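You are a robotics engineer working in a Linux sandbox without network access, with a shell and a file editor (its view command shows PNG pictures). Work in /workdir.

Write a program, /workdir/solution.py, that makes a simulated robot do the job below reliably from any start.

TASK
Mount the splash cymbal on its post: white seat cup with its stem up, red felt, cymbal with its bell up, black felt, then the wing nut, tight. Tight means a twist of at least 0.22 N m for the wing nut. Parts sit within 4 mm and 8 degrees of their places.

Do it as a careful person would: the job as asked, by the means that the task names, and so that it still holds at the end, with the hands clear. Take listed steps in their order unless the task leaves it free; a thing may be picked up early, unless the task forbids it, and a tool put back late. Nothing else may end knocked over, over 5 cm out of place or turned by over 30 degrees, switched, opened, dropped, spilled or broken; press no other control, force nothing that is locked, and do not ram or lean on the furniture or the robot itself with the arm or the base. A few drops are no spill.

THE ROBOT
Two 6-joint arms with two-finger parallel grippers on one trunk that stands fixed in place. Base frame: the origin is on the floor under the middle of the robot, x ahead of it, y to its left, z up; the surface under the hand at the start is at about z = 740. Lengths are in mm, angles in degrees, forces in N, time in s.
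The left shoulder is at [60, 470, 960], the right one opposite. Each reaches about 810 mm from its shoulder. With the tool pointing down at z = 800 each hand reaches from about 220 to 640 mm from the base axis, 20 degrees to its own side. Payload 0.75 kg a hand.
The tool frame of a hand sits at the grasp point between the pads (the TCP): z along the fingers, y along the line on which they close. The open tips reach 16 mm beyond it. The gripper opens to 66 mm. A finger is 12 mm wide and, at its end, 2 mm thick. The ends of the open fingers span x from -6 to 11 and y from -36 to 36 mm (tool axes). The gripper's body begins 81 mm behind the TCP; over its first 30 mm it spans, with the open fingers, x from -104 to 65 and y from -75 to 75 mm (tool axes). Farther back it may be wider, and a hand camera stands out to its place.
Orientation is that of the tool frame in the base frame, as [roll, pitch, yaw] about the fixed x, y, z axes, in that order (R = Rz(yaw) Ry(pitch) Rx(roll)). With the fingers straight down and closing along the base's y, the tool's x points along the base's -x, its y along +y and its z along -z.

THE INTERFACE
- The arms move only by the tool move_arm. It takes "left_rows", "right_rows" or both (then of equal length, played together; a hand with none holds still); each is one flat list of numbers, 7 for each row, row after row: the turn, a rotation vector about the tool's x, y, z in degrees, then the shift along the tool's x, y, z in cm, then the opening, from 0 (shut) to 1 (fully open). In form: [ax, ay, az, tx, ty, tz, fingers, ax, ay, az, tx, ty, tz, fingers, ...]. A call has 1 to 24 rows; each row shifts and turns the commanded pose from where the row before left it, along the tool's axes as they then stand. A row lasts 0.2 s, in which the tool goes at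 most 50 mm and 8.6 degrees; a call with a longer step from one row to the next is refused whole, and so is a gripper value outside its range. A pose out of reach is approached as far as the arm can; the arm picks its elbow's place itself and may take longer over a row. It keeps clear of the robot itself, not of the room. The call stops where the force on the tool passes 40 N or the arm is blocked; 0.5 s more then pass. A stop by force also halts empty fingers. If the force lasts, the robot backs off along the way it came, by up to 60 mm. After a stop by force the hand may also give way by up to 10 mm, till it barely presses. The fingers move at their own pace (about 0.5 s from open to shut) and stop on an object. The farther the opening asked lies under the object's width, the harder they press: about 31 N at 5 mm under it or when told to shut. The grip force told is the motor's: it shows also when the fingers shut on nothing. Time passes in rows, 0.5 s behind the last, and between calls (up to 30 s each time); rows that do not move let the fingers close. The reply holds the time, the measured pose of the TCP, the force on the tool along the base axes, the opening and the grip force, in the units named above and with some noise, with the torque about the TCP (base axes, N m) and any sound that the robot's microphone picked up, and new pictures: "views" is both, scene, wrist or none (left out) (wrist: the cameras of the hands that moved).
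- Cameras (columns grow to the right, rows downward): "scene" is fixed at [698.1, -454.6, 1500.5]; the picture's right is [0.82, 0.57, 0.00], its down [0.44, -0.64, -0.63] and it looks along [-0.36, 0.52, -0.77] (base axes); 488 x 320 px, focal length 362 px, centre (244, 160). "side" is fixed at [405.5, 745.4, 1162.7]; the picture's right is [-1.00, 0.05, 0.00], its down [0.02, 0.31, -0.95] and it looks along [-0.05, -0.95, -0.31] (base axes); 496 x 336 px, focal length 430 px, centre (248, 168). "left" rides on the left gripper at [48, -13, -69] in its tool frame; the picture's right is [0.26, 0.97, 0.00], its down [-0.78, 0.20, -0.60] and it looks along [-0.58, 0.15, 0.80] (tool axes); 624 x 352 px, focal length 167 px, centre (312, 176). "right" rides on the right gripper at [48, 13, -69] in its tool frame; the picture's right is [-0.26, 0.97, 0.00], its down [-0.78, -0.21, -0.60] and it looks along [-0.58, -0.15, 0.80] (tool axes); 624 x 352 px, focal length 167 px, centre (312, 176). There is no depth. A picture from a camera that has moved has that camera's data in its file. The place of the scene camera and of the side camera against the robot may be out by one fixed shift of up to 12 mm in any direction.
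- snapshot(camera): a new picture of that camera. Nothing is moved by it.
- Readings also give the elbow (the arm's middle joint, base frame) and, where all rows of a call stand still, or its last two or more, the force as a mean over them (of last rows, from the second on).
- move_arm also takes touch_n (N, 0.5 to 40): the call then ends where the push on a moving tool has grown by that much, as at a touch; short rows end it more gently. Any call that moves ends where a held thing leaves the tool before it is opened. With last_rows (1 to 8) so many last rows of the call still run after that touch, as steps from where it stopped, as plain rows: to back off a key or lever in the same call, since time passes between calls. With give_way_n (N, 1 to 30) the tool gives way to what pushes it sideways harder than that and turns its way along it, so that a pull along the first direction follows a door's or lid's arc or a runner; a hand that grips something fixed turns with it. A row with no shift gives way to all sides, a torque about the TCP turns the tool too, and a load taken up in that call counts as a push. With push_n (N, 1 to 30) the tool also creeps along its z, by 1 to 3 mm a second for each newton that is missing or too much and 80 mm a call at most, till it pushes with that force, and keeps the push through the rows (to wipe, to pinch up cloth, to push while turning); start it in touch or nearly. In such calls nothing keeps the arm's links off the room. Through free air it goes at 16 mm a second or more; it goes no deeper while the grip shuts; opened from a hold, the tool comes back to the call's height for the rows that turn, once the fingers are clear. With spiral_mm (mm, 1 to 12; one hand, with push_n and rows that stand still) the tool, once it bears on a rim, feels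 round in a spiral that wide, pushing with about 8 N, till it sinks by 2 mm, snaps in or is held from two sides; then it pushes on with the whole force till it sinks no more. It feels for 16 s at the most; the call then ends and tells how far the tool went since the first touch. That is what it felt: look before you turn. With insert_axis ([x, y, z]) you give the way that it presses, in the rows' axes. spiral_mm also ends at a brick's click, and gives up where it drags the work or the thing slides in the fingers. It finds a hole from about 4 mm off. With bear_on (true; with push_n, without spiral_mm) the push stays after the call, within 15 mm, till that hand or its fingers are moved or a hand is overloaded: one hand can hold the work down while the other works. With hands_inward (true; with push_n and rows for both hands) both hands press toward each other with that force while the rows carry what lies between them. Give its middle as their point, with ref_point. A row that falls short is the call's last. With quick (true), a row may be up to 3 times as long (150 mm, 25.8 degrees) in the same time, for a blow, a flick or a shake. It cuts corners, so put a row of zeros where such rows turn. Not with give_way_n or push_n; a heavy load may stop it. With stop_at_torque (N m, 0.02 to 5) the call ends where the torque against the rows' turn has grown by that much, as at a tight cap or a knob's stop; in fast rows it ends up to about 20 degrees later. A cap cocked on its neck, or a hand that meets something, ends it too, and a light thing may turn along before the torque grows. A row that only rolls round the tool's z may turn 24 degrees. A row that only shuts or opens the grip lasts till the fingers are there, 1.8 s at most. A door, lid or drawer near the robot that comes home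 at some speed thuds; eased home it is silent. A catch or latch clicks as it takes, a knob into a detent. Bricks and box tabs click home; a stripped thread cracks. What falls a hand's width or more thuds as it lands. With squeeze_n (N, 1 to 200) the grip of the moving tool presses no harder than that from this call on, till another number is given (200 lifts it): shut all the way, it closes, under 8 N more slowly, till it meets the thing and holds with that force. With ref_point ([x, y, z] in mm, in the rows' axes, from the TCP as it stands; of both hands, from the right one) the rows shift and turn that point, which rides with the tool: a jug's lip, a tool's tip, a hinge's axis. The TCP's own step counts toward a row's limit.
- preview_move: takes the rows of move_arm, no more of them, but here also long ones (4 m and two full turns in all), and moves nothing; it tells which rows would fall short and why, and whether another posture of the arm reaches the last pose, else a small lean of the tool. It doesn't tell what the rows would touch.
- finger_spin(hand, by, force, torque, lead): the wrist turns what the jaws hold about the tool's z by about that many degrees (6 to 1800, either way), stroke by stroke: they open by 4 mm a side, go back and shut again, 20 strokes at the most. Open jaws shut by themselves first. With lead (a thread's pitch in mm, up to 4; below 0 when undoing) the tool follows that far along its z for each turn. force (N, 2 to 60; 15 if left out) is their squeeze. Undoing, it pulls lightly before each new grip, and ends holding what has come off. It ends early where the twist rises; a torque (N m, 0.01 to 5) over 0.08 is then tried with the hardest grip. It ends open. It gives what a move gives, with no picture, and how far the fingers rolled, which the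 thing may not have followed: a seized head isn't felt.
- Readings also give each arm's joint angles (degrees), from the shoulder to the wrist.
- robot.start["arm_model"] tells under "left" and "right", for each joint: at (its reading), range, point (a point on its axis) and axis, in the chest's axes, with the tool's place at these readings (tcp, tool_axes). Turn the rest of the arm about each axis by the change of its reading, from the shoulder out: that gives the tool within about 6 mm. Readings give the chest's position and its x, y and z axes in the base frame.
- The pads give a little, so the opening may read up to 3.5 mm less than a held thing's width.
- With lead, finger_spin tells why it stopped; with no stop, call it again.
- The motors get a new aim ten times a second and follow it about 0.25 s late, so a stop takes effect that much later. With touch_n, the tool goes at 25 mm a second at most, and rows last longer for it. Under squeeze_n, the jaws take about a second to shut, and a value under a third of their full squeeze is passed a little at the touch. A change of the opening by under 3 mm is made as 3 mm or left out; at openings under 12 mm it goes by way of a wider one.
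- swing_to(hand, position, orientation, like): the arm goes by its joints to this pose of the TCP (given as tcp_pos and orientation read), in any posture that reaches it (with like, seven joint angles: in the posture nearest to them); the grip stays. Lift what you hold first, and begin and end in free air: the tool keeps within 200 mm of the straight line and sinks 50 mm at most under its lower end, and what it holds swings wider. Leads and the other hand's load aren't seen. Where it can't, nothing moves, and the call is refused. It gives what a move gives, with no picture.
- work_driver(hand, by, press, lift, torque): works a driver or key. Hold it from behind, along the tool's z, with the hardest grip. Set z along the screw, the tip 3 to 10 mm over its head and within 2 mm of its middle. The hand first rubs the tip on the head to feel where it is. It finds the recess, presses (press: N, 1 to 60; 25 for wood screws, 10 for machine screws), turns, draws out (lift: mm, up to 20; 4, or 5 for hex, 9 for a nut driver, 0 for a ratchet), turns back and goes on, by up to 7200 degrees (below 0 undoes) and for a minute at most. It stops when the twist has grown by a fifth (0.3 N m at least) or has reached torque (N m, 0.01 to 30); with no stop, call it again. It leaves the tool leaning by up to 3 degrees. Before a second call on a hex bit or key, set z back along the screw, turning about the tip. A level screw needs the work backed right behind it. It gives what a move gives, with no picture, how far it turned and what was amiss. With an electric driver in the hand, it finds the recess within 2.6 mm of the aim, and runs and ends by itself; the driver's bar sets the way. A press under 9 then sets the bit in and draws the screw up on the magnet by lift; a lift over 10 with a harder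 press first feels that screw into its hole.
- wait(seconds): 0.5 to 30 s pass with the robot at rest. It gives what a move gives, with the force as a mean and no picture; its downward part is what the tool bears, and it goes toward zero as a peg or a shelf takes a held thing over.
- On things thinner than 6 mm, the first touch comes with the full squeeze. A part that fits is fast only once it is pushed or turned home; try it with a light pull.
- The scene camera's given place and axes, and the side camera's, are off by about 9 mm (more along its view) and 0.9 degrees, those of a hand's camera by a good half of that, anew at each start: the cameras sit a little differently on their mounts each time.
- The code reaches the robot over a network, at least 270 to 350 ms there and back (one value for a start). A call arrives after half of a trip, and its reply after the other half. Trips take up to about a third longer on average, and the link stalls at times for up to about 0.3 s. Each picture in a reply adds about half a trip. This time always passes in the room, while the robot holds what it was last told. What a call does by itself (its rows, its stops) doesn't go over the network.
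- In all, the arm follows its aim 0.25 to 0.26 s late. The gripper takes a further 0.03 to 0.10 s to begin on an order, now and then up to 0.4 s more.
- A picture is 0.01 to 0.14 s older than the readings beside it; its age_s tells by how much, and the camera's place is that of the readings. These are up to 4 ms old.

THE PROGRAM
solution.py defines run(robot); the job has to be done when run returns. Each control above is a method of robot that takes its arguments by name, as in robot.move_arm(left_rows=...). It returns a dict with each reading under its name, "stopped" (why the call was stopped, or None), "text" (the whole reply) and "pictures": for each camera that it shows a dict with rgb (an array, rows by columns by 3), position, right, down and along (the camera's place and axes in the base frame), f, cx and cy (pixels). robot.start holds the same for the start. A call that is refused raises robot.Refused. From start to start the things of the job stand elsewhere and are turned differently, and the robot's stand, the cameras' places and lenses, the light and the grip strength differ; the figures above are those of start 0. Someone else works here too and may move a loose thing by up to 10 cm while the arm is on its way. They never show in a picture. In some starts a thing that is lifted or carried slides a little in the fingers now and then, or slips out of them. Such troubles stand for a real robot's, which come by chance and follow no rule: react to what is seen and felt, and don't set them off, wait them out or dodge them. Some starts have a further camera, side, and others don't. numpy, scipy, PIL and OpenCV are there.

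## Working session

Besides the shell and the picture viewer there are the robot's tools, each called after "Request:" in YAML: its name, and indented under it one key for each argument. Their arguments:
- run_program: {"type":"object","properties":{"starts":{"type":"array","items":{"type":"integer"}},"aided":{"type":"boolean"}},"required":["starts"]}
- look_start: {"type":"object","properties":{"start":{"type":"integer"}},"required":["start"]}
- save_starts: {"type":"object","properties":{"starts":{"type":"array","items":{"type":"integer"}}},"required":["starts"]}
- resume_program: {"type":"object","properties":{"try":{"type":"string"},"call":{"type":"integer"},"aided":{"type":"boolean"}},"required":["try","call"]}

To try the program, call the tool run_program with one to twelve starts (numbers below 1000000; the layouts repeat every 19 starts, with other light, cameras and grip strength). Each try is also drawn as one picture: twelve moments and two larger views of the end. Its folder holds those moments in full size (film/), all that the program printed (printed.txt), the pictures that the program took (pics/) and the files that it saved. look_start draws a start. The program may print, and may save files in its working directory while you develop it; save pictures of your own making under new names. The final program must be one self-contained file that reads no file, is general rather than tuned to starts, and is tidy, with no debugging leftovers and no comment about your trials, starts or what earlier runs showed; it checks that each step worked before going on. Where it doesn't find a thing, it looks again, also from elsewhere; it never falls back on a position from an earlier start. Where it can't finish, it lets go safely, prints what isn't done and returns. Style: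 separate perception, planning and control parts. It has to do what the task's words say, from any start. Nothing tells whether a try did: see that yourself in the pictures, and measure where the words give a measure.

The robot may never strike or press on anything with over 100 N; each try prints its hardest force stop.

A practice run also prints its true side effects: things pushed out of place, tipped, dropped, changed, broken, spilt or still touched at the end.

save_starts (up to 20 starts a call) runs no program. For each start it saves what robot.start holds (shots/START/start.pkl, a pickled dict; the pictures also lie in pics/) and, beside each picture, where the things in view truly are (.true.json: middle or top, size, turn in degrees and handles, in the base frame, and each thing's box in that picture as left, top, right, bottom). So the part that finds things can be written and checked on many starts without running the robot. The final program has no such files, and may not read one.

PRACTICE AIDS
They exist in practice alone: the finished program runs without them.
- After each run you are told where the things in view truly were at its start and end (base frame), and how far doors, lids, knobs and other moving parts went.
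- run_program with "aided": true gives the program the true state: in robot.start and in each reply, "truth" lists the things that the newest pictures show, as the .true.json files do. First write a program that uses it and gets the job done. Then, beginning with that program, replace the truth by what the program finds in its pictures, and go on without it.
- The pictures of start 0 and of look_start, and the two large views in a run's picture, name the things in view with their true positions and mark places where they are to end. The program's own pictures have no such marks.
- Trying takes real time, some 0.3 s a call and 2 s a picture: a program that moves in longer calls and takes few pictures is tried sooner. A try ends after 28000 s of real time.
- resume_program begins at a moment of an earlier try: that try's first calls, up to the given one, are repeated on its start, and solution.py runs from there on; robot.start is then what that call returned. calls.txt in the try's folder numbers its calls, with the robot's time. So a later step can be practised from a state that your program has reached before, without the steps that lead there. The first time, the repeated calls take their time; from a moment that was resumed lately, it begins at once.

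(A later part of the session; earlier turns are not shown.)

```bash
cd /workdir && wc -l src/*.py dev/harness.py && cat src/d_control.py
```

```text
   214 src/a_geometry.py
   123 src/b1_shapes.py
   340 src/b2_pictures.py
   252 src/b3_world.py
   403 src/c_planning.py
   149 src/d_control.py
   564 src/e_job.py
    95 dev/harness.py
  2140 total


# ======================================================================================
# Control
# ======================================================================================

class Setback(Exception):
    """A step went wrong in a way that is worth another attempt."""


class Deadlock(Exception):
    """The job cannot be finished."""


class Arm:
    """Moves one arm. Goals are true poses of the fingers; the joints' sag and friction are allowed for."""

    def __init__(self, robot, side, world):
        self.robot, self.side, self.world = robot, side, world
        self.kinematics = world.kinematics[side]
        self._note(robot.start)
        picture = Picture(robot.start["pictures"][side])
        self.camera_as_read = inv(self.read) @ picture.pose
        self.mount = inv(find_fingers(picture, self.read, self.opening)[0]) @ picture.pose
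        self.trim, self.lead, self.target = np.zeros(6), np.zeros(6), self.q
        self.aim = self.q - self._sag(self.q)
        self.fingers = 1.0

    def _note(self, reply):
        value = lambda key: np.array(reply[f"{self.side}_{key}"], float)
        self.read = pose(Rotation.from_euler("xyz", value("orientation"), degrees=True).as_matrix(), value("tcp_pos"))
        self.q = self.kinematics.inverse(self.read, value("joint angles")[Kinematics.JOINTS])
        self.opening = float(value("opening"))
        self.twist = -value("ft_torque") @ self.read[:3, 2]
        self.stopped = reply.get("stopped")

    @property
    def pose(self):
        return self.world.true_pose(self.side, self.read, self.q)

    def _send(self, rows, **options):
        """Play rows of turn and shift; False if the robot stopped them and now holds the hand where it is."""
        for first in range(0, len(rows), 24):
            flat = [float(x) for row in rows[first:first + 24] for x in (*row, self.fingers)]
            self._note(self.robot.move_arm(**{f"{self.side}_rows": flat}, views="none", **options))
            if self.stopped:
                self.aim = self.q - self._sag(self.q)
                return False
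        return True

    def _play(self, aims):
        """Command these joint angles one after another."""
        rows, last = [], self.kinematics.forward(self.aim)
        for aim in aims:
            T = self.kinematics.forward(aim)
            turn, move = rotvec(last[:3, :3].T @ T[:3, :3]), apply(inv(last), T[:3, 3])
            count = int(max(norm(move) / 48, norm(turn) / 8.4)) + 1
            rows += [np.r_[turn / count, rot(-turn * i / count) @ move / count / 10] for i in range(count)]
            last = T
        self.aim = aims[-1]
        return self._send(rows)

    def _track(self, path):
        """Bring the joints through these angles, with their aims ahead of them by their friction."""
        lead, aims = np.clip((self.aim + self._sag(self.q) - self.q) / self._friction(self.q), -1, 1), []
        for before, q in zip([self.q, *path], path):
            lead = np.clip(lead + (q - before) / 0.06, -1, 1)
            aims.append(np.clip(q - self._sag(q) + lead * self._friction(q), *self.kinematics.range.T))
        self.lead, self.target = lead, path[-1]
        return self._play(aims)

    def _command(self, aim):
        aim = np.clip(aim, *self.kinematics.range.T)
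        T = self.kinematics.forward(aim)
        self._note(self.robot.swing_to(
            hand=self.side, position=T[:3, 3].tolist(), like=np.insert(aim, 2, 0).tolist(),
            orientation=Rotation.from_matrix(T[:3, :3]).as_euler("xyz", degrees=True).tolist()))
        self.aim = self.q - self._sag(self.q) if self.stopped else aim

    def _sag(self, q):
        shoulder, elbow = self.kinematics.gravity(q)[:2]
        return self.trim + [0, 0.15 + 0.17 * shoulder, 0.1 * elbow, 0, 0, 0]

    def _friction(self, q):
        """By how much friction makes the joints trail their aims."""
        return np.array([0.17, 0.6 + 0.075 * abs(self.kinematics.gravity(q)[0]), 0.45, 0.2, 0.25, 0.22])

    def relax(self):
        """Stay here and press on nothing."""
        with suppress(self.robot.Refused):
            self._command(self.q - self._sag(self.q))

    def swing(self, q):
        """Go through free air to the joint angles q, straight in the joints; a refused swing is halved."""
        travel, self.trim = q - self.q, np.zeros(6)
        try:
            self._command(q - self._sag(q) + self._friction(q) * np.tanh(travel / 0.1))
        except self.robot.Refused:
            if abs(travel).max() < 8:
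                self._track([q])
            else:
                self.swing(q - travel / 2)
                self.swing(q)
        if self.stopped:
            raise Setback(self.stopped)

    def line(self, goal, pace=12.0, free=True):
        """Go straight to the goal, by about pace mm a row; False if stopped, which in free air is a setback."""
        step, path = gap(self.pose, goal), [self.q]
        count = int(max(norm(step[3:]), 3 * norm(step[:3])) / pace) + 1
        for T in between(self.pose, goal, np.arange(1, count + 1) / count):
            path.append(self.world.reading_for(self.side, T, path[-1]))
        if not self._track(path[1:]) and free:
            raise Setback(self.stopped)
        return not self.stopped

    def settle(self, goal, tolerance=(1.6, 1.6, 4)):
        """After a line through free air, come to the goal anew, allowing for what the joints were off."""
        for _ in range(2):
            if not self.stopped and norm(gap(self.pose, goal)[3:] / tolerance) > 1:
                self.trim = np.clip(self.trim + self.q - self.target, -0.7, 0.7)
                q = self.world.reading_for(self.side, goal, self.q)
                self._track([q - back * self.lead for back in (0.3, 0.3, 0.3, 0.15, 0, 0)])

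    def roll(self, angle, pace=20.0, **options):
        """Turn the hand about its fingers, by pace degrees a row; False if stopped."""
        count = int(np.ceil(abs(angle) / pace))
        self.aim = self.aim + self.kinematics.signs * [0, 0, 0, 0, 0, angle]
        return self._send([np.r_[Z * angle / count, 0, 0, 0] for _ in range(count)], **options)

    def twist_up(self, twist, angle):
        """Roll on in small steps, by the angle at most; True as soon as the hand at rest bears the twist."""
        return any(self.roll(2) and self.twist > twist for _ in range(angle // 2))

    def seek(self, push, width):
        """Press down and feel round for a hole."""
        self._send([np.zeros(6)] * 4, push_n=push, spiral_mm=width, insert_axis=(-self.pose[2, :3]).tolist())
        self.relax()

    def grip(self, opening, **options):
        self.fingers = float(np.clip(opening / FULL_OPENING, 0, 1))
        self._send([np.zeros(6)], **options)

    def photograph(self):
        """A view from the hand; the readings are brought up to date with it."""
        data = self.robot.snapshot(camera=self.side)["pictures"][self.side]
        self.read = camera_pose(data) @ inv(self.camera_as_read)
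        self.q = self.kinematics.inverse(self.read, self.q)
        return self.world.aim(View(data, self.side, self.read, self.q, self.opening, self.mount))
```

```bash
cd /workdir && cat src/e_job.py
```

```text
@dataclass
class Load:
    """A part in a hand. held is its pose in the tool frame; way_back puts it back and leaves it."""
    name: str
    arm: Arm
    grasp: Grasp
    held: np.ndarray
    way_back: list

    @property
    def pose(self):
        return self.arm.pose @ self.held

    @property
    def gripped(self):
        return self.arm.opening > 0.55 * self.grasp.width


class Cell:
    """Both arms with what is known of the room: travelling, looking and searching."""

    PARKING = (320, 450, 1090)
    # For the left hand, and mirrored for the right: its place, its tilt, and the way its camera faces.
    SURVEY = [(360, 300, 1050, 5, 25), (400, 130, 1050, 15, -5), (400, 90, 1042, 8, 95),
              (470, 140, 1045, 10, -20), (400, 90, 1042, 8, -100), (335, -20, 1042, 17, -25)]
    SEARCH = np.array(list(product((260, 410, 560), range(-450, 451, 150))))

    def __init__(self, robot):
        chest = np.round(robot.start["chest position"], -1)
        self.world = World({side: Kinematics(robot.start["arm_model"][side], chest) for side in SIDES})
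        self.arms = {side: Arm(robot, side, self.world) for side in SIDES}
        self.height_map = HeightMap()
        self.load = None
        self.missed_at = {}
        self.parked = {}
        for side, mirror in zip(SIDES, (1, -1)):
            T = pose(hand_axes(0), np.multiply(self.PARKING, [1, mirror, 1]))
            self.parked[side] = min(self.world.kinematics[side].postures(T), key=lambda q: abs(q[3]))

    def other(self, arm):
        return self.arms[SIDES[arm.side == "left"]]

    def room(self, *without):
        """The room with the idle arm parked."""
        return Room(self.world, self.height_map, self.world.things(without), self.parked)

    def room_now(self, arm):
        """The room for an arm, with the other arm and its load where they are."""
        carried = [(SHAPES[self.load.name], self.load.pose)] if self.load and self.load.arm is not arm else []
        return Room(self.world, self.height_map, self.world.things() + carried,
                    {side: self.arms[side].q for side in SIDES})

    # ---- travelling

    def _swing(self, arm, goal):
        loaded = bool(self.load) and self.load.arm is arm
        for q in self.room_now(arm).route(arm.side, arm.q, goal, arm.opening, loaded):
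            arm.swing(q)

    def park(self, arm):
        if abs(arm.q - self.parked[arm.side]).max() > 6:
            self._swing(arm, self.parked[arm.side])

    def travel(self, arm, path):
        """Bring a hand to the start of a path. The other arm makes way, unless it holds a part."""
        if not self.load or self.load.arm is arm:
            self.park(self.other(arm))
        self._swing(arm, self.room().posture(arm.side, path))

    def rise(self, arm, height=165):
        """Lift the finger tips to this height over the table."""
        lift = TABLE + height - apply(arm.pose, TIP)[2]
        if lift > 5:
            arm.line(self.room().raised(arm.side, arm.pose, lift), 14)

    # ---- looking

    def look(self, arm, hidden_by=()):
        """A view, learnt from, and for each landmark in it whether it is there."""
        view = arm.photograph()
        for shape, T in hidden_by:
            view.cover(apply(T, shape.corners), 6)
        return view, self.world.observe(view)

    def look_at(self, target, distance, sides=SIDES, used=None):
        """A view of the target from a pose other than the used ones, to which it is added."""
        used = [] if used is None else used
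        mounts = {side: arm.mount for side, arm in self.arms.items()}
        side, T = self.room().viewpoint(sides, mounts, target, distance, (25, 35, 45, 55), used)
        used.append(T)
        self.travel(self.arms[side], [T])
        self.arms[side].grip(FULL_OPENING)
        return self.look(self.arms[side])[0]

    def survey(self):
        """Look over the whole table: find the round things, the free room, and the errors of the arms."""
        world, views = self.world, []
        for side, mirror in zip(SIDES, (1, -1)):
            for x, y, z, tilt, facing in self.SURVEY:
                point = np.array([x, y * mirror, z])
                heading = heading_of(point - world.kinematics[side].shoulder)
                self.travel(self.arms[side], [pose(hand_axes(heading, tilt, heading - facing * mirror), point)])
                views.append(self.arms[side].photograph())
        anywhere = np.array(list(product(range(250, 700, 6), range(-440, 440, 6))), float)
        for name in (POST, CYMBAL, RED, BLACK, CUP):
            world.find(name, views, anywhere)
        sightings = [world.observe(view) for view in views]
        for name in list(world.attitudes):
            if sum(2 * there[name] - 1 for there in sightings if name in there) <= 0:
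                world.forget(name)
        self.height_map.carve([world.aim(view) for view in views], world.things())
        return views

    def look_round(self, target):
        """Learn more of the free room round a place from several sides."""
        used = []
        self.height_map.carve([self.look_at(target, 250, used=used) for _ in range(4)], self.world.things())

    def inspect(self, name, sides=SIDES):
        """Look at a thing from near and note how it lies; False if it is not there."""
        world = self.world
        view = self.look_at(world.middle(name), 130 + 1.8 * SHAPES[name].radius, sides)
        match = world.match(name, view, [shift(world.middle(name) * [1, 1, 0]) @ T for T in attitudes(name, True)], 16)
        world.forget(name)
        if match and discount(view, name, match, world.things()).score > RECOGNISED[name]:
            world.put(name, match.pose, 3)
            self.height_map.carve([], world.things())
        return name in world.attitudes

    def locate(self, name, views=(), near=None):
        """Find a thing: at and round the place near, in the views, or anywhere on the table."""
        world, used, lost = self.world, [], near is not None
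        if lost:
            world.put(name, shift([*near[:2], TABLE + ON_REST * (name == CYMBAL)]), 20)
            if self.inspect(name):
                return
        outward = sorted(self.SEARCH, key=lambda place: norm(place - (near[:2] if lost else (450, 0))))
        for target in [None] * bool(views) + [near] * 3 * lost + outward * 2:
            if target is not None:
                views = [self.look_at(np.r_[target[:2], TABLE], 230 + 1.5 * SHAPES[name].radius, used=used)]
            places = self.height_map.table_places(lost)
            for _ in range(3):
                if not world.find(name, views, places, lost):
                    break
                places = places[norm(places - world.middle(name)[:2]) > 25]
                if self.inspect(name):
                    return
        raise Deadlock(f"the {name} was not found")

    def confirm(self, name, arm):
        """Look at a thing that the hand is about to take; a setback if it has gone.

        Where it was missed once and then found at the same place, it merely shows badly from here.
        """
        world = self.world
        view, there = self.look(arm)
        if world.is_landmark(name) and there.get(name, True):
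            return
        middle = world.middle(name)
        poses = [turn_about(middle, Z * angle) @ world.place(name) for angle in range(-12, 13, 4)]
        match = world.match(name, view, poses, 7)
        if match and match.score > 0.65 * RECOGNISED[name]:
            if not world.is_landmark(name):
                world.put(name, match.pose, 3)
        elif (match or name in there) and norm(middle - self.missed_at.get(name, 0)) > 8:
            self.missed_at[name] = middle
            raise Setback("it is no longer where it was")


# ======================================================================================
# The job
# ======================================================================================

class Job(Cell):
    """The steps of the job. Each takes a part's name and tells whether it is done."""

    ATTEMPTS = 10
    SQUEEZE = {CUP: 15, RED: 4, BLACK: 4, NUT: 14}
    # The twists (N m) at which a stroke pauses, and which the nut has to stand at rest; the felt's drag is in them.
    STIFF, TIGHT = 0.5, 0.7

    def __init__(self, robot):
        super().__init__(robot)
        self.reserved = []
        self.last_at = {}
        self.tight = False

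    def run(self):
        self.find_all(self.survey())
        self.clear_way()
        for name in PARTS:
            self.persist(name, {CYMBAL: self.mount_cymbal, NUT: self.fasten}.get(name, self.mount))

    def finish(self):
        """Let go and park both arms."""
        for _ in range(3):
            with suppress(Setback):
                self.let_go()
                for arm in self.arms.values():
                    self.park(arm)
                return

    def unfinished(self):
        return [f"{name} not mounted" for name in PARTS if name not in self.world.on_post] + \
            ["wing nut not tight"] * (not self.tight)

    def find_all(self, views):
        for name in (POST, *PARTS):
            if name not in self.world.attitudes:
                self.locate(name, views)
        self.world.tie(REST, CYMBAL, shift(Z * TABLE), 1.0)

    def persist(self, name, step):
        """Repeat a step until it is done, finding its part anew after setbacks."""
        for _ in range(self.ATTEMPTS):
            try:
                if name not in self.world.attitudes:
                    self.let_go()
                    self.find_again(name)
                self.last_at[name] = self.world.middle(name)
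                if step(name):
                    return
            except Setback as setback:
                print(f"{name}: {setback}; trying again")
                self.world.forget(name)
        raise Deadlock(f"the {name} could not be handled")

    def find_again(self, name):
        near, seat, used = self.last_at.get(name), self.seat(name)[:3, 3], []
        over_post = near is not None and norm((near - seat)[:2]) < 30 and near[2] > seat[2] - 15
        for _ in range(2):
            if over_post and name not in self.world.attitudes:
                self.sits(name, self.look_at(seat, 110 + 1.8 * SHAPES[name].radius, used=used))
        if name not in self.world.attitudes:
            self.locate(name, near=near)

    def let_go(self):
        """Put back whatever is held, and lift the hands clear."""
        load = self.load
        if load:
            load.arm.grip(0)
            if load.gripped:
                self.carry_down(load.arm, load.way_back[0], 150)
            self.last_at[load.name] = apply(load.pose, SHAPES[load.name].middle)
            self.release(load.way_back[1:] if load.gripped else [])
        for arm in self.arms.values():
            self.rise(arm)
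            arm.grip(FULL_OPENING)

    def release(self, way_out=()):
        """Open the hand that holds the load, and draw it back through the poses."""
        load, self.load = self.load, None
        load.arm.grip(load.grasp.opening)
        for T in way_out:
            load.arm.line(T, 6)

    def carry_down(self, arm, goal, height):
        """Carry the load over at about this height, and bring the hand down to a goal on the table."""
        path = [self.room().raised(arm.side, goal, lift) for lift in (height, 20, 0)]
        self.rise(arm, height + 15)
        self.travel(arm, path)
        arm.line(path[1])
        arm.line(goal, 3, free=False)

    # ---- the post

    def seat(self, name, height=None):
        return shift([*self.world.place(POST)[:2, 3], TABLE + (SEATS[name] if height is None else height)])

    def stack_under(self, name):
        return [(SHAPES[POST], self.world.place(POST))] + \
            [(SHAPES[under], self.seat(under)) for under in PARTS[:PARTS.index(name)]]

    def sits(self, name, view):
        """Whether the view shows the part at its seat or, the nut, on its thread; notes one stuck higher up."""
        world, seat = self.world, self.seat(name)
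        if name == CYMBAL:
            T, share = fit_cymbal(view, seat, world.things([name]))
            if share > 0.4 and norm(apply(T, HOLE) - apply(seat, HOLE)) < 6:
                world.stack(name, T if angle_between(T[:3, 2], Z) > 2.5 else seat)
        else:
            score, T = find_on_post(name, view, seat, world.things([name])) or (0, seat)
            if score > RECOGNISED_ON_POST[name]:
                if name == NUT or T[2, 3] < seat[2, 3] + 3.5:
                    world.stack(name, T if name == NUT else seat)
                else:
                    world.tie(name, POST, shift(Z * T[2, 3]), 0.8)
        return name in world.on_post

    # ---- the small parts

    def plan(self, name):
        at_post = self.room(POST, *PARTS[:PARTS.index(name) + 1])
        reserved = self.reserved if name in (BLACK, NUT) and CYMBAL not in self.world.on_post else []
        return plan_part(name, self.world.place(name), self.seat(name), self.room(name),
                         at_post.furnished(self.stack_under(name)), at_post, reserved)

    def make_ready(self, name):
        """Bring a part a move nearer to standing where it can be taken for mounting, if there is such a move."""
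        move = self.plan(name)
        if move.mounts or move.cost > HOPELESS:
            return True
        self.put_down(self.take(name, move), move.goal)
        return False

    def mount(self, name):
        if name not in self.world.on_post:
            move = self.plan(name)
            (self.put_on if move.mounts else self.put_down)(self.take(name, move), move.goal)
        return name in self.world.on_post

    def take(self, name, move):
        if move.cost > HOPELESS:
            self.look_round(self.world.middle(name))
            raise Setback("no way to take it is seen")
        world, room, grasp = self.world, self.room(), move.grasp
        arm, spin = self.arms[grasp.side], inv(world.place(name)) @ move.start
        hand = lambda height: room.raised(arm.side, world.place(name) @ spin @ grasp.hand, height)
        self.travel(arm, [hand(height) for height in (150, 45, 0)])
        arm.grip(grasp.opening)
        self.confirm(name, arm)
        for height, pace in ((50, 12), (15, 6)):
            arm.line(hand(height), pace)
            self.confirm(name, arm)
        arm.settle(hand(15), 2.5)
        if not arm.line(hand(0), 4, free=False) or gap(hand(0), arm.pose)[5] > 5:
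            raise Setback("the fingers did not get down")
        home, held = arm.pose, inv(arm.pose) @ world.place(name) @ spin
        held[1, 3] = inv(grasp.hand)[1, 3]
        for more in (0, 2, 5, 9):  # fingers that drag on the table need more
            if arm.opening > grasp.width + grasp.play + 5:
                arm.grip(0, squeeze_n=self.SQUEEZE[name] + more)
        if not -7 < arm.opening - grasp.width < grasp.play + 7:
            arm.grip(grasp.opening)
            raise Setback("the grip missed")
        world.forget(name)
        self.load = Load(name, arm, grasp, held, [shift(2 * Z) @ home])
        arm.line(room.raised(arm.side, home, 40), 10)
        arm.grip(0, squeeze_n=self.SQUEEZE[name])
        self.see_load()
        return self.load

    def see_load(self):
        """Measure how the part sits in the fingers; a setback if it is gone."""
        load = self.load
        shape = shape_in_hand(load.name, load.arm.opening)
        view = self.look(load.arm, [(shape, load.pose)])[0]
        T, share = fit_in_hand(view, shape, load.pose, self.world.things())
        if not load.gripped:
            raise Setback("it slipped out of the fingers")
        if share > 0.4:
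            load.held = inv(load.arm.pose) @ T

    def put_down(self, load, goal):
        self.carry_down(load.arm, shift(0.5 * Z) @ goal @ inv(load.held), 90)
        if not load.gripped:
            raise Setback("it slipped out of the fingers")
        self.release()
        self.last_at[load.name] = apply(goal, SHAPES[load.name].middle)
        self.rise(load.arm)
        self.locate(load.name, near=self.last_at[load.name])

    def put_on(self, load, goal):
        """Thread the part onto the rod, lower it to its seat, let go and see that it sits there."""
        name, arm, planned = load.name, load.arm, (goal @ load.grasp.hand)[:3, :3]

        def over(height, aside=(0, 0, 0)):
            R = level_hand(self.room(), arm.side, planned, load.held, self.seat(name))
            return hand_at(self.seat(name, height)[:3, 3] + aside, R, load.held[:3, 3])

        height = lambda: load.pose[2, 3] - TABLE
        self.rise(arm)
        self.travel(arm, [over(152), over(SEATS[name])])
        entered = 107 if name in FELTS else 113
        for aside in [(0, 0, 0), (0, 0, 0), *ring(2.5, 0, 4)]:
            arm.line(over(135), 6)
            self.see_load()
            if angle_between((over(135) @ load.held)[:3, 2], Z) > 12:
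                raise Setback("it has tipped in the fingers")
            arm.line(over(126, aside), 3)
            arm.settle(over(126, aside))
            arm.line(over(entered, aside), 2.5, free=False)
            if name == NUT or name == CUP and height() > entered + 2.5:
                arm.seek(5, 4)
            felt_height = height()
            self.see_load()
            if max(felt_height, height()) < entered + 2.5 and norm(gap(load.pose, self.seat(name))[3:5]) < 8:
                break
        else:
            raise Setback("it would not go onto the rod")
        for stop in () if name == NUT else (98, SEATS[name] + 1):
            arm.line(over(stop), 3, free=False)
            if name == CUP and height() > stop + 2.5:
                arm.seek(5, 4)
        self.last_at[name] = goal[:3, 3]
        self.release()
        self.rise(arm, 150)
        if not self.sits(name, self.look(arm)[0]):
            self.world.forget(name)

    # ---- the cymbal

    def plan_cymbal(self, *ignored):
        rest = [(SHAPES[REST], self.world.place(REST))]
        return plan_cymbal(self.world.place(CYMBAL), self.seat(CYMBAL)[:3, 3],
                           self.room(POST, REST, *PARTS[:3], *ignored), self.stack_under(CYMBAL), rest)

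    def clear_way(self):
        """Stand the last two parts up, out of the way of the hand that will take the cymbal.

        One that is hidden or out of reach may lie under the cymbal; it is left till its turn.
        """
        grip, freer = self.plan_cymbal(NUT), self.plan_cymbal(NUT, BLACK)
        grip = freer if freer.cost + EXTRA_MOVE < grip.cost else grip
        self.reserved = grip.corridors(self.world.place(CYMBAL), self.seat(CYMBAL)[:3, 3])
        for name in (NUT, BLACK):
            with suppress(Deadlock):
                self.persist(name, self.make_ready)

    def mount_cymbal(self, name):
        world = self.world
        if name in world.on_post:
            return True
        for other in (BLACK, NUT):
            with suppress(Deadlock):
                if other in world.attitudes:
                    self.locate(other, near=self.last_at[other])
        grip = self.plan_cymbal()
        if grip.cost > self.plan_cymbal(NUT, BLACK).cost + 2 * EXTRA_MOVE:
            self.clear_way()
            grip = self.plan_cymbal()
        if grip.cost > HOPELESS:
            raise Setback("it lies where no hand can take it")
        if self.inspect(name, [grip.side]):
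            world.tie(REST, CYMBAL, shift(Z * TABLE), 1.0)
            self.hang(self.pinch(grip), grip)
        return name in world.on_post

    def pinch(self, grip):
        """Take the cymbal off its rest and carry it over the post."""
        world, arm, post = self.world, self.arms[grip.side], self.seat(CYMBAL)[:3, 3]
        approach = lambda: grip.approach(world.place(CYMBAL))
        self.travel(arm, grip.whole_way(world.place(CYMBAL), post))
        arm.grip(grip.OPENING)
        for stage, pace in ((1, 12), (2, 5)):
            self.confirm(CYMBAL, arm)
            arm.line(approach()[stage], pace)
        self.look(arm)
        arm.settle(approach()[2], 2.5)
        arm.line(approach()[3], 5, free=False)
        place = world.place(CYMBAL)
        world.forget(CYMBAL)
        self.load = Load(CYMBAL, arm, Grasp(grip.side, inv(grip.held()), grip.RELEASE, 1.0), grip.held(), grip.way_back(place))
        arm.grip(0, squeeze_n=8)
        arm.line(self.load.way_back[0], 3, free=False)
        arm.grip(0, squeeze_n=200)
        carry = grip.carry(place, post)
        for T, pace in ((carry[0], 6), (carry[-1], 14)):
            if not self.load.gripped:
                raise Setback("it slipped out of the fingers")
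            arm.line(T, pace)
        return self.load

    def see_cymbal(self, watcher):
        """Measure how the cymbal hangs in the other hand's fingers; a setback if it is gone."""
        load = self.load
        view = self.look(watcher, [(SHAPES[CYMBAL], load.pose)])[0]
        T, share = fit_cymbal(view, load.pose, [(finger_shape(load.arm.opening), load.arm.pose)] + self.world.things())
        if share < 0.4:
            raise Setback("it is not seen in the fingers")
        load.held = inv(load.arm.pose) @ T

    def hang(self, load, grip):
        """Lower the cymbal onto the post under the eye of the other hand's camera."""
        arm, watcher, R = load.arm, self.other(load.arm), load.arm.pose[:3, :3]
        over = lambda height: hand_at(self.seat(CYMBAL, height)[:3, 3], R, apply(load.held, HOLE))
        self.travel(watcher, [self.room_now(watcher).viewpoint(
            [watcher.side], {watcher.side: watcher.mount}, self.seat(CYMBAL, 85)[:3, 3], 260, (42, 50, 58))[1]])
        self.see_cymbal(watcher)
        for _ in range(4):
            arm.line(over(134), 6)
            self.see_cymbal(watcher)
            arm.line(over(125), 3)
            arm.settle(over(125))
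            arm.line(over(108), 3, free=False)
            self.see_cymbal(watcher)
            if apply(load.pose, HOLE)[2] < TABLE + 113:
                break
        else:
            raise Setback("it would not go onto the rod")
        arm.line(over(100), 3, free=False)
        self.see_cymbal(watcher)
        arm.line(over(94), 3, free=False)
        self.last_at[CYMBAL] = self.seat(CYMBAL)[:3, 3]
        self.release(grip.release(self.seat(CYMBAL)[:3, 3])[2:])
        self.sits(CYMBAL, self.look(watcher, [(SHAPES[CYMBAL], self.seat(CYMBAL))])[0])
        self.park(watcher)

    # ---- the nut

    def fasten(self, name):
        """Mount the nut and turn it stroke by stroke; where a stroke fails, the other arm takes over."""
        if not self.mount(name):
            return False
        nut = self.world.place(NUT)
        forks, arm = plan_forks(nut, self.room(NUT, POST, CUP, RED, BLACK)), None
        for _ in range(40):
            fork = forks[0]
            if arm is not self.arms[fork.side]:
                self.let_go()
                arm = self.arms[fork.side]
                self.travel(arm, fork.sweep(nut))
                nut = self.see_nut(arm)
            locked = self.stroke(arm, fork, nut)
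            nut = self.see_nut(arm)
            if locked and nut[2, 3] < TABLE + SEATS[NUT] + 3.5:
                self.tight = True
                return True
            lag = wrap(fork.roll(nut) + fork.CONTACT - fork.LAST_ROLL, 180)
            if abs(lag) > 25 or fork.roll(arm.pose) < fork.LAST_ROLL - 60:
                forks.reverse()
        raise Deadlock("the nut does not get tight")

    def see_nut(self, arm):
        view = self.look(arm)[0]
        self.world.forget(NUT)
        if not self.sits(NUT, view):
            raise Setback("it is not seen on the rod")
        nut = self.world.place(NUT)
        return shift(Z * max(TABLE + SEATS[NUT] - nut[2, 3], 0)) @ nut

    def stroke(self, arm, fork, nut):
        """Push the wings round clockwise; True if they come to a stop that stands the full twist."""
        first, locked = fork.first_roll(nut), False
        arm.roll(first - fork.roll(arm.pose))
        arm.line(fork.hand(nut, first), 2)
        arm.settle(fork.hand(nut, first), 2.5)
        arm.relax()
        arm.grip(fork.opening)
        centred = arm.pose
        for _ in range(10):
            remaining = fork.LAST_ROLL - fork.roll(arm.pose)
            arm.roll(min(remaining, 48), 2, stop_at_torque=self.STIFF)
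            if norm(gap(centred, arm.pose)[3:5]) > 9 or not arm.stopped and remaining < 48:
                break
            stiff = "torque" in (arm.stopped or "")
            if arm.stopped or arm.twist > 0.2:
                arm.line(fork.hand(nut, fork.roll(arm.pose) - 8), 2, free=False)
            if locked := stiff and arm.twist_up(self.TIGHT, 20):
                break
        arm.roll(-25, 8)
        arm.grip(FULL_OPENING)
        return locked


def run(robot):
    job = Job(robot)
    try:
        job.run()
    except (Deadlock, Setback, robot.Refused) as problem:
        print(f"Stopped: {problem}. Not done: {', '.join(job.unfinished())}.")
    job.finish()
```

```bash
cd /workdir && cat src/c_planning.py
```

```text
# ======================================================================================
# Planning: room for the hand, and the cost of its poses
# ======================================================================================

# Points between the pads in the tool frame: at their ends, where they grip small parts, and deeper.
TIP, GRIP, DEEP = np.array([(3.2, 0, 16), (3.2, 0, 13), (3.2, 0, 9)])
HOPELESS = 80.0


def hand_points(opening):
    """Points on the fingers, and points on the gripper's body, camera and wrist."""
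    depths, bulges = (0, 8, 16, 28, 40, 50, 60, 75), (2, 5.5, 9, 14, 21, 35, 42, 42)
    finger = [(x, y, 16 - depth) for depth, bulge in zip(depths, bulges)
              for x in (-1.7 - 0.36 * depth, 8 + 0.24 * depth) for y in (0, bulge)]
    rail = product((-27, -9, 9, 27), np.linspace(-76, 76, 9), (-74, -100))
    housing = product((-50, -78, -106), (-24, 0, 24), (-94, -136))
    camera = [(x, y, z) for x, z in ((44, -70), (55, -63), (66, -78), (52, -89)) for y in (-23, 0, 23)]
    wrist = [ring(40, z, 12) for z in (-125, -150, -175, -200, -235)]
    return np.vstack(both_fingers(finger, opening)), np.vstack([*rail, *housing, *camera, *wrist])


def penalty(margin, least, ample):
    """Nothing for an ample margin, 4 for the least that is good, and steeply more below that."""
    short = np.clip((ample - margin) / (ample - least), 0, 1.6)
    return 4 * np.maximum(short ** 2, short ** 12)


class Room:
    """What a hand has to keep clear of: the height map, things (shape, pose) and the other arm."""

    def __init__(self, world, height_map, things, postures):
        self.world, self.height_map, self.things, self.postures = world, height_map, things, postures
        self.columns = []
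        for shape, T in things:
            if upright(T):
                self.columns += [(T[:2, 3], max(radius, 8), T[2, 3] + top) for radius, top in shape.columns]
            else:
                corners, middle = apply(T, shape.corners), apply(T, shape.middle)[:2]
                self.columns.append((middle, norm(corners[:, :2] - middle).max(), corners[:, 2].max()))

    def furnished(self, things):
        return Room(self.world, self.height_map, self.things + things, self.postures)

    def clearance(self, side, points):
        distance = self.height_map.clearance(points)
        x, y, z = np.moveaxis(points, -1, 0)
        for (cx, cy), radius, top in self.columns:
            beside, over = np.hypot(x - cx, y - cy) - radius, z - top
            distance = np.minimum(distance, np.maximum(beside, over))
        other = SIDES[side == "left"]
        tool, joints, _ = self.world.kinematics[other].chain(self.postures[other])
        balls = [(apply(tool, [-15, 0, -110]), 135), (tool[:3, 3], 70),
                 *((centre, 75) for centre in np.linspace(joints[4], joints[2], 4))]
        for centre, radius in balls:
            distance = np.minimum(distance, norm(points - centre) - radius)
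        return distance

    def crowding(self, side, poses, opening):
        """The cost of the hand's nearness to things at the poses; only the fingers may reach the table."""
        fingers, body = hand_points(opening)
        points = np.vstack([fingers, body]) @ np.swapaxes(poses[..., :3, :3], -1, -2) + poses[..., None, :3, 3]
        clearance = self.clearance(side, points)
        return (penalty(clearance[..., :len(fingers)].min(-1), 4, 16)
                + penalty(clearance[..., len(fingers):].min(-1), 7, 30)
                + penalty(points[..., :len(fingers), 2].min(-1) - TABLE, -2.5, 0)
                + penalty(points[..., len(fingers):, 2].min(-1) - TABLE, 7, 16))

    def strain(self, side, paths):
        """The cost to the arm of paths (..., poses, 4, 4), for either bend of its wrist."""
        arm, poses = self.world.kinematics[side], self.world.nominal(side, paths)
        q = arm.postures(poses) - self.world.joint_offsets(side)
        cost = (penalty(arm.slack(poses), 9, 36) + penalty(arm.leeway(q), 1.5, 12)
                + penalty(arm.leeway(q, slice(3, 6)), 9, 25) + penalty(abs(q[..., 4]), 10, 30))
        return cost.max(-1) + 10 * HOPELESS * (abs(np.diff(q, axis=-2)) > 100).any((-1, -2))

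    def cost(self, side, paths, opening):
        cost = self.strain(side, paths).min(0)
        possible = cost < HOPELESS
        cost[possible] += self.crowding(side, paths[possible], opening).max(-1)
        return np.where(possible, cost, 100 * HOPELESS)

    def posture(self, side, path):
        """The joint angles at the first pose from which the whole path is easiest."""
        near = self.world.kinematics[side].postures(path[0])[np.argmin(self.strain(side, np.array(path)))]
        return self.world.reading_for(side, path[0], near)

    def raised(self, side, T, height):
        """T lifted by the height and, higher up, drawn toward the shoulder to stay in reach."""
        inward = unit((self.world.kinematics[side].shoulder - T[:3, 3]) * [1, 1, 0])
        return shift(Z * height + inward * 0.25 * max(height - 60, 0)) @ T

    def spare(self, side, way, points):
        """The room that points of the hand have to spare on a way through joint angles.

        They need 27 mm all round; close to the way's ends, a little less than they have there will do.
        """
        arm, q = self.world.kinematics[side], [way[0]]
        for a, b in zip(way, way[1:]):
            q += list(np.linspace(a, b, 2 + int(max(abs(b - a) / [2.5, 2.5, 2.5, 7, 7, 12])))[1:])
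        at = np.array([apply(self.world.true_pose(side, arm.forward(angles), angles), points) for angles in q])
        margin = np.minimum(self.clearance(side, at), at[..., 2] - TABLE - 25)
        needed = np.minimum(*(margin[end] - 3 + 0.15 * norm(at - at[end]) for end in (0, -1)))
        return (margin - np.minimum(needed, 27)).min()

    def route(self, side, start, goal, opening, loaded):
        """Joint angles to pass through from start to goal: the lowest way that has room to spare."""
        arm, points = self.world.kinematics[side], np.vstack([*hand_points(opening), ring(30, 30, 8 * loaded)])

        def lifted(height):
            poses = [self.raised(side, arm.forward(q), height) for q in (start, goal)]
            inward = [unit((arm.shoulder - T[:3, 3]) * [1, 1, 0]) * 0.5 * height for T in poses]
            return [arm.inverse(shift(step) @ T, q) for step, T, q in zip(inward, poses, (start, goal))]

        def straight(height):
            """The hand keeps to a line while its wrist turns evenly."""
            line = np.linspace(arm.forward(start)[:3, 3], arm.forward(goal)[:3, 3], 5) + Z * height
            return list(map(arm.reach, line, np.linspace(start, goal, 5)))

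        ways = []
        for detour in ([], lifted(50), straight(0)[1:-1], straight(50), lifted(110), straight(110),
                       lifted(180), lifted(260)):
            stops = [np.clip(q, *(arm.range + [3, -3]).T) for q in detour] + [goal]
            ways.append((self.spare(side, [start, *stops], points), stops))
            if ways[-1][0] >= 0:
                break
        return max(ways, key=lambda way: way[0])[1]

    def viewpoint(self, sides, mounts, target, distance, slopes, used=()):
        """The arm and the pose from which its camera has the target in free view, unlike the used poses."""
        options = []
        for side, slope, heading in product(sides, slopes, range(0, 360, 15)):
            R = hand_axes(heading, slope - 12)
            sight = hand_axes(heading, slope)[:, 2]
            T = hand_at(target - distance * sight, R, mounts[side][:3, 3])
            hidden = self.clearance(side, target - np.outer(np.linspace(0.4, 1, 12) * distance, sight)).min() < 0
            again = sum(norm(T[:3, 3] - before[:3, 3]) < 110 for before in used)
            options.append((self.cost(side, T[None, None], FULL_OPENING)[0] + 6 * hidden + 8 * again, side, T))
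        return min(options, key=lambda option: option[0])[1:]


# ======================================================================================
# Planning: how to take a part and where to put it
# ======================================================================================

@dataclass
class Grasp:
    """The hand's pose in the part's frame, the opening to approach with, and the part's width there.

    Where the part is left to turn in the fingers, it may be wider by the play.
    """
    side: str
    hand: np.ndarray
    opening: float
    width: float
    cost: float = 0.0
    play: float = 0.0


@dataclass
class Move:
    """A part goes from start to goal (its poses) in one grasp; cost includes the moves to follow."""
    cost: float
    grasp: Grasp
    start: np.ndarray
    goal: np.ndarray
    mounts: bool


SPINS = np.array([turn(Z * angle) for angle in range(0, 360, 10)])
RIGHTING = 80.0
EXTRA_MOVE = 5.0


def top_grasps(name):
    """Grasps of a standing part: the nut by its boss, the others by their rim, the cup also by its stem."""
    holds = {CUP: [(1.2, 60, 37, 0), (19, 36, 11, 4)], NUT: [(3, 45, 20, 0)]}.get(name, [(2.5, 58, 33, 0)])
    grasps = []
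    for side, tilt, hold in product(SIDES, (-34, -26, -16, 0, 8, 15, 22, 28, 34, 39, 44, 49, 54, 59), holds):
        lowest, opening, width, cost = hold
        height = lowest + 3 * np.cos(np.radians(tilt)) + 4.85 * abs(np.sin(np.radians(tilt)))
        hand = hand_at(Z * height, hand_axes(0, tilt), GRIP)
        grasps.append(Grasp(side, hand, opening, width, cost + (tilt / 40) ** 2))
    return grasps


def side_grasps(name):
    """Grasps of a lying part: square across it, which can stand it up, and others that only carry it."""
    into_part = inv(SHAPES[name].resting(TIPPED[name]))[:3, :3]
    across = (Z * 20.5, GRIP - 2 * Z, 64, 45.5) if name == NUT else (Z * 5, DEEP, 60, 36)
    by_ends = (Z * 7 + into_part[:, 2] * 2, GRIP, 32, 13)
    square, others = [], []
    for side, tilt, roll in product(SIDES, (-36, -18, 0, 18, 26, 34, 38, 42, 46), (0, 180)):
        def grasp(heading, point, on_tool, opening, width, cost):
            return Grasp(side, hand_at(point, into_part @ hand_axes(heading, tilt, roll), on_tool), opening, width, cost)

        square.append(grasp(90, *across, 0.5))
        others += [grasp(90 + skew, *across, 6.0) for skew in (-10, 10)]
        others += [grasp(skew, *by_ends, 4.0 + abs(skew) / 4) for skew in (-15, 0, 15) if name != CUP and abs(tilt) < 40]
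    return square, others


def loose_grasps(place, foot):
    """Grasps from all round at a part's foot on the table; they just fetch it out of a tight spot."""
    return [Grasp(side, inv(place) @ hand_at(foot + Z * (6 + tilt / 20), hand_axes(heading, tilt), GRIP), 60, 14, 20, 28)
            for side, heading, tilt in product(SIDES, range(0, 360, 10), (0, 15, 30, 42, 54))]


def grasp_costs(room, grasps, places):
    """The cost of each grasp (first axis) at each of the part's poses."""
    return np.array([room.cost(grasp.side, (places @ grasp.hand)[..., None, :, :], grasp.opening) + grasp.cost / 2
                     for grasp in grasps])


def easiest(room, grasps, place, count):
    return sorted(grasps, key=lambda grasp: grasp_costs(room, [grasp], place[None]).min())[:count]


def free_spots(room, count=8):
    """The roomiest places on the table, well apart, for a part to be put down."""
    places = np.array([(x, y, TABLE + 6) for x in range(310, 500, 15) for y in range(-270, 330, 15)], float)
    roominess = np.minimum(*(room.clearance(side, places) for side in SIDES))
    worth = np.minimum(roominess, 110) - abs(places[:, 1]) / 8 - abs(places[:, 0] - 380) / 8 - 200 * (roominess < 50)
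    spots = []
    while len(spots) < count and (not spots or worth.max() > -100):
        spots.append(places[np.argmax(worth)])
        worth[norm(places - spots[-1]) < 65] = -np.inf
    return np.array([[shift([x, y, TABLE])] for x, y, _ in spots])


def best_move(grasps, taking, starts, putting, goals, mounts=False):
    """The cheapest move, given each grasp's costs at each of the starts and at each of the goals."""
    costs = taking.min(1)[:, None] + putting.reshape(len(grasps), -1) + EXTRA_MOVE * (not mounts)
    g, goal = np.unravel_index(np.argmin(costs), costs.shape)
    return Move(costs.min(), grasps[g], starts[np.argmin(taking[g])], goals.reshape(-1, 4, 4)[goal], mounts)


def plan_part(name, place, seat, now, at_last, at_post, reserved):
    """The first move of the cheapest way from the part's place onto the post.

    The part may first be put down elsewhere or stood up, in the room as it is now; at_last is the
    room in which it is taken for mounting, and at_post that room without the post's stack. Till then
    it has to keep out of the reserved spaces (shape, pose).
    """
    shape, tops, moves, spare = SHAPES[name], top_grasps(name), [], at_last.furnished(reserved)
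    stride = len(SPINS) // 2 if name == NUT else 1
    on_post = grasp_costs(at_post, tops, seat @ SPINS)
    if upright(place):
        starts = place @ SPINS[::stride]
        overhang = penalty(spare.clearance(SIDES[0], place[:3, 3] + 20 * Z) - shape.radius, 2, 10)
        moves.append(best_move(tops, grasp_costs(at_last, tops, starts) + overhang, starts, on_post, seat @ SPINS, True))
        if moves[0].cost < EXTRA_MOVE + 2:
            return moves[0]
    standing = free_spots(spare.furnished(now.things)) @ SPINS
    onward = (grasp_costs(at_last, tops, standing) + on_post.min(1)[:, None, None]).min(0)
    onward = np.min([np.roll(onward, k, 1) for k in range(0, len(SPINS), stride)], axis=0)
    if upright(place):
        putting = grasp_costs(now, tops, standing) + onward
        moves.append(best_move(tops, grasp_costs(now, tops, starts), starts, putting, standing))
    else:
        (square, others), starts = side_grasps(name), place[None]
        leaning, lying = (standing @ shape.resting(TIPPED[name] - angle) for angle in (RIGHTING, 0))
        righting = grasp_costs(now, square, leaning) + onward
        moves.append(best_move(square, grasp_costs(now, square, starts), starts, righting, leaning))
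        if moves[0].cost > 2 * EXTRA_MOVE + 2:
            grasps = easiest(now, square + others, place, 16)
            onward = (grasp_costs(now, square, lying) + righting.min((1, 2), keepdims=True)).min(0) + EXTRA_MOVE
            putting = grasp_costs(now, grasps, lying) + onward
            moves.append(best_move(grasps, grasp_costs(now, grasps, starts), starts, putting, lying))
    if min(move.cost for move in moves) > HOPELESS / 2:
        foot = np.r_[apply(place, shape.middle)[:2], TABLE]
        grasps, goals = easiest(now, loose_grasps(place, foot), place, 4), standing @ shift(-foot) @ place
        putting = grasp_costs(now, grasps, goals) + 2 * EXTRA_MOVE
        moves.append(best_move(grasps, grasp_costs(now, grasps, place[None]), place[None], putting, goals))
    return min(moves, key=lambda move: move.cost)


def level_hand(room, side, planned, held, seat):
    """The hand's axes near the planned ones that best level a part (held), as far as the arm can at the seat."""
    axis = planned @ held[:3, 2]
    angles = np.linspace(0, min(angle_between(axis, Z), 12), 5)
    options = [rot(unit(np.cross(axis, Z)) * angle) @ planned for angle in angles]
    costs = room.strain(side, np.array([[hand_at(seat[:3, 3], R, held[:3, 3])] for R in options])).min(0)
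    return options[np.argmin(costs - 1.5 * angles)]


# ======================================================================================
# Planning: the cymbal, and the strokes on the nut
# ======================================================================================

@dataclass
class RimGrip:
    """The cymbal is pinched at its rim by a nearly level hand, one finger over it and one under."""
    side: str
    roll: float
    taking: float
    placing: float
    cost: float = 0.0

    OPENING, RELEASE = 32.0, 48.0
    # The tips' distance from the hole at the pinch, and once the cymbal hangs from them.
    DEPTH, DROOPING = 45.0, 46.3
    PITCH, CARRY = 21.0, 178.0

    def hand(self, centre, heading, radius, height, pitch=0.0):
        """The hand with its tips at this distance from the centre and this height over the table."""
        tips = np.r_[centre[:2], TABLE + height] - radius * direction(heading)
        return hand_at(tips, hand_axes(heading, 90 - pitch, self.roll), TIP)

    def held(self):
        """The cymbal's usual pose in the tool frame: it droops by the slope of its cone."""
        level = hand_axes(0, 90, self.roll)
        return pose(level.T @ rot(Y * 10.5), TIP + level.T @ [self.DEPTH - 1.5, 0, -16.5])

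    def approach(self, place):
        """Poses from high beside the cymbal to the pinch."""
        rim = place[2, 3] - TABLE
        return [self.hand(place[:3, 3], self.taking, radius, rim + height, self.PITCH)
                for radius, height in ((105, 115), (100, 28), (88, 4), (self.DEPTH, 3.5))]

    def way_back(self, place):
        """The pose that holds the cymbal just off its rest, and the way out from there."""
        return [self.hand(place[:3, 3], self.taking, radius, 68, 8) for radius in (self.DROOPING, 95)]

    def carry(self, place, post):
        ends = (self.hand(place[:3, 3], self.taking, self.DROOPING, self.CARRY),
                self.hand(post, self.placing, self.DROOPING, self.CARRY))
        return list(between(*ends, np.linspace(0, 1, 5)))

    def release(self, post):
        """Poses from the cymbal's seat outward and up."""
        return [self.hand(post, self.placing, radius, height)
                for radius, height in ((self.DEPTH, 90), (70, 90), (92, 90), (100, self.CARRY))]

    def whole_way(self, place, post):
        return self.approach(place) + self.carry(place, post) + self.release(post)

    def corridors(self, place, post):
        """The spaces (shape, pose) in which the hand comes close to the table."""
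        middles = [place[:3, 3] - radius * direction(self.taking) for radius in (110, 160, 210)]
        middles += [post - radius * direction(self.placing) for radius in (155, 195)]
        return [(Shape(None, [cylinder(45, 0, 40)]), shift([x, y, TABLE])) for x, y, _ in middles]


def plan_cymbal(place, post, room, stack, rest):
    """The best grip; room lacks the cymbal, the post's stack and the rest (lists of things)."""
    at_rest, at_post, on_the_way = room.furnished(stack), room.furnished(rest), room.furnished(stack + rest)
    options, headings = [], range(-180, 180, 5)
    for side, roll in product(SIDES, (-90, 90)):
        grips = [RimGrip(side, roll, heading, heading) for heading in headings]
        taking = at_rest.cost(side, np.array([grip.approach(place) for grip in grips]), RimGrip.OPENING)
        placing = at_post.cost(side, np.array([grip.release(post) for grip in grips]), RimGrip.RELEASE)
        for i, j in product(np.argsort(taking)[:6], np.argsort(placing)[:6]):
            grip = RimGrip(side, roll, headings[i], headings[j])
            grip.cost = (taking[i] + placing[j] + room.strain(side, np.array(grip.whole_way(place, post))).min()
                         + on_the_way.crowding(side, np.array(grip.carry(place, post)), 2).max()
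                         + abs(wrap(grip.taking - grip.placing)) / 90)
            options.append(grip)
    return min(options, key=lambda grip: grip.cost)


@dataclass
class Fork:
    """The fingers stand on either side of the nut's boss and push its wings round as the hand rolls."""
    side: str
    heading: float
    tilt: float

    # The roll by which the fingers are past the wings when they touch them, and that at a stroke's end.
    CONTACT, LAST_ROLL = 42.0, 155.0

    @property
    def opening(self):
        return 23.5 + 11 * np.sin(np.radians(self.tilt))

    def hand(self, nut, roll, lift=0.0):
        """The hand that rolls about the top of the boss of the nut (its pose), with its tips just clear of the felt."""
        depth = (9 + self.tilt / 9 - self.opening / 2 * np.sin(np.radians(self.tilt))) / np.cos(np.radians(self.tilt))
        return hand_at(nut[:3, 3] + Z * (14 + lift), hand_axes(self.heading, self.tilt, roll), Z * (TIP[2] - depth))

    def roll(self, T):
        """The roll at which the hand's x axis lies along that of the pose T."""
        return heading_of(T[:3, 0] @ hand_axes(self.heading, self.tilt))

    def first_roll(self, nut):
        """The roll at which the fingers can close in just behind the wings."""
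        return self.LAST_ROLL - 210 + wrap(self.roll(nut) + 10 - self.LAST_ROLL + 210, 180)

    def sweep(self, nut):
        return [self.hand(nut, 0, 45)] + [self.hand(nut, roll) for roll in (0, -75, -145, -75, 0, 75, self.LAST_ROLL)]


def plan_forks(nut, room):
    """The most upright fork for each arm that reaches the nut, the better one first."""
    options = []
    for side in SIDES:
        heading = heading_of(nut[:3, 3] - room.world.kinematics[side].shoulder)
        forks = [Fork(side, heading, tilt) for tilt in range(0, 42)]
        costs = room.cost(side, np.array([fork.sweep(nut) for fork in forks]), FULL_OPENING) + np.arange(42) / 2
        options.append((costs.min(), forks[np.argmin(costs)]))
    options.sort(key=lambda option: option[0])
    return [fork for cost, fork in options if cost < options[0][0] + 10]
```

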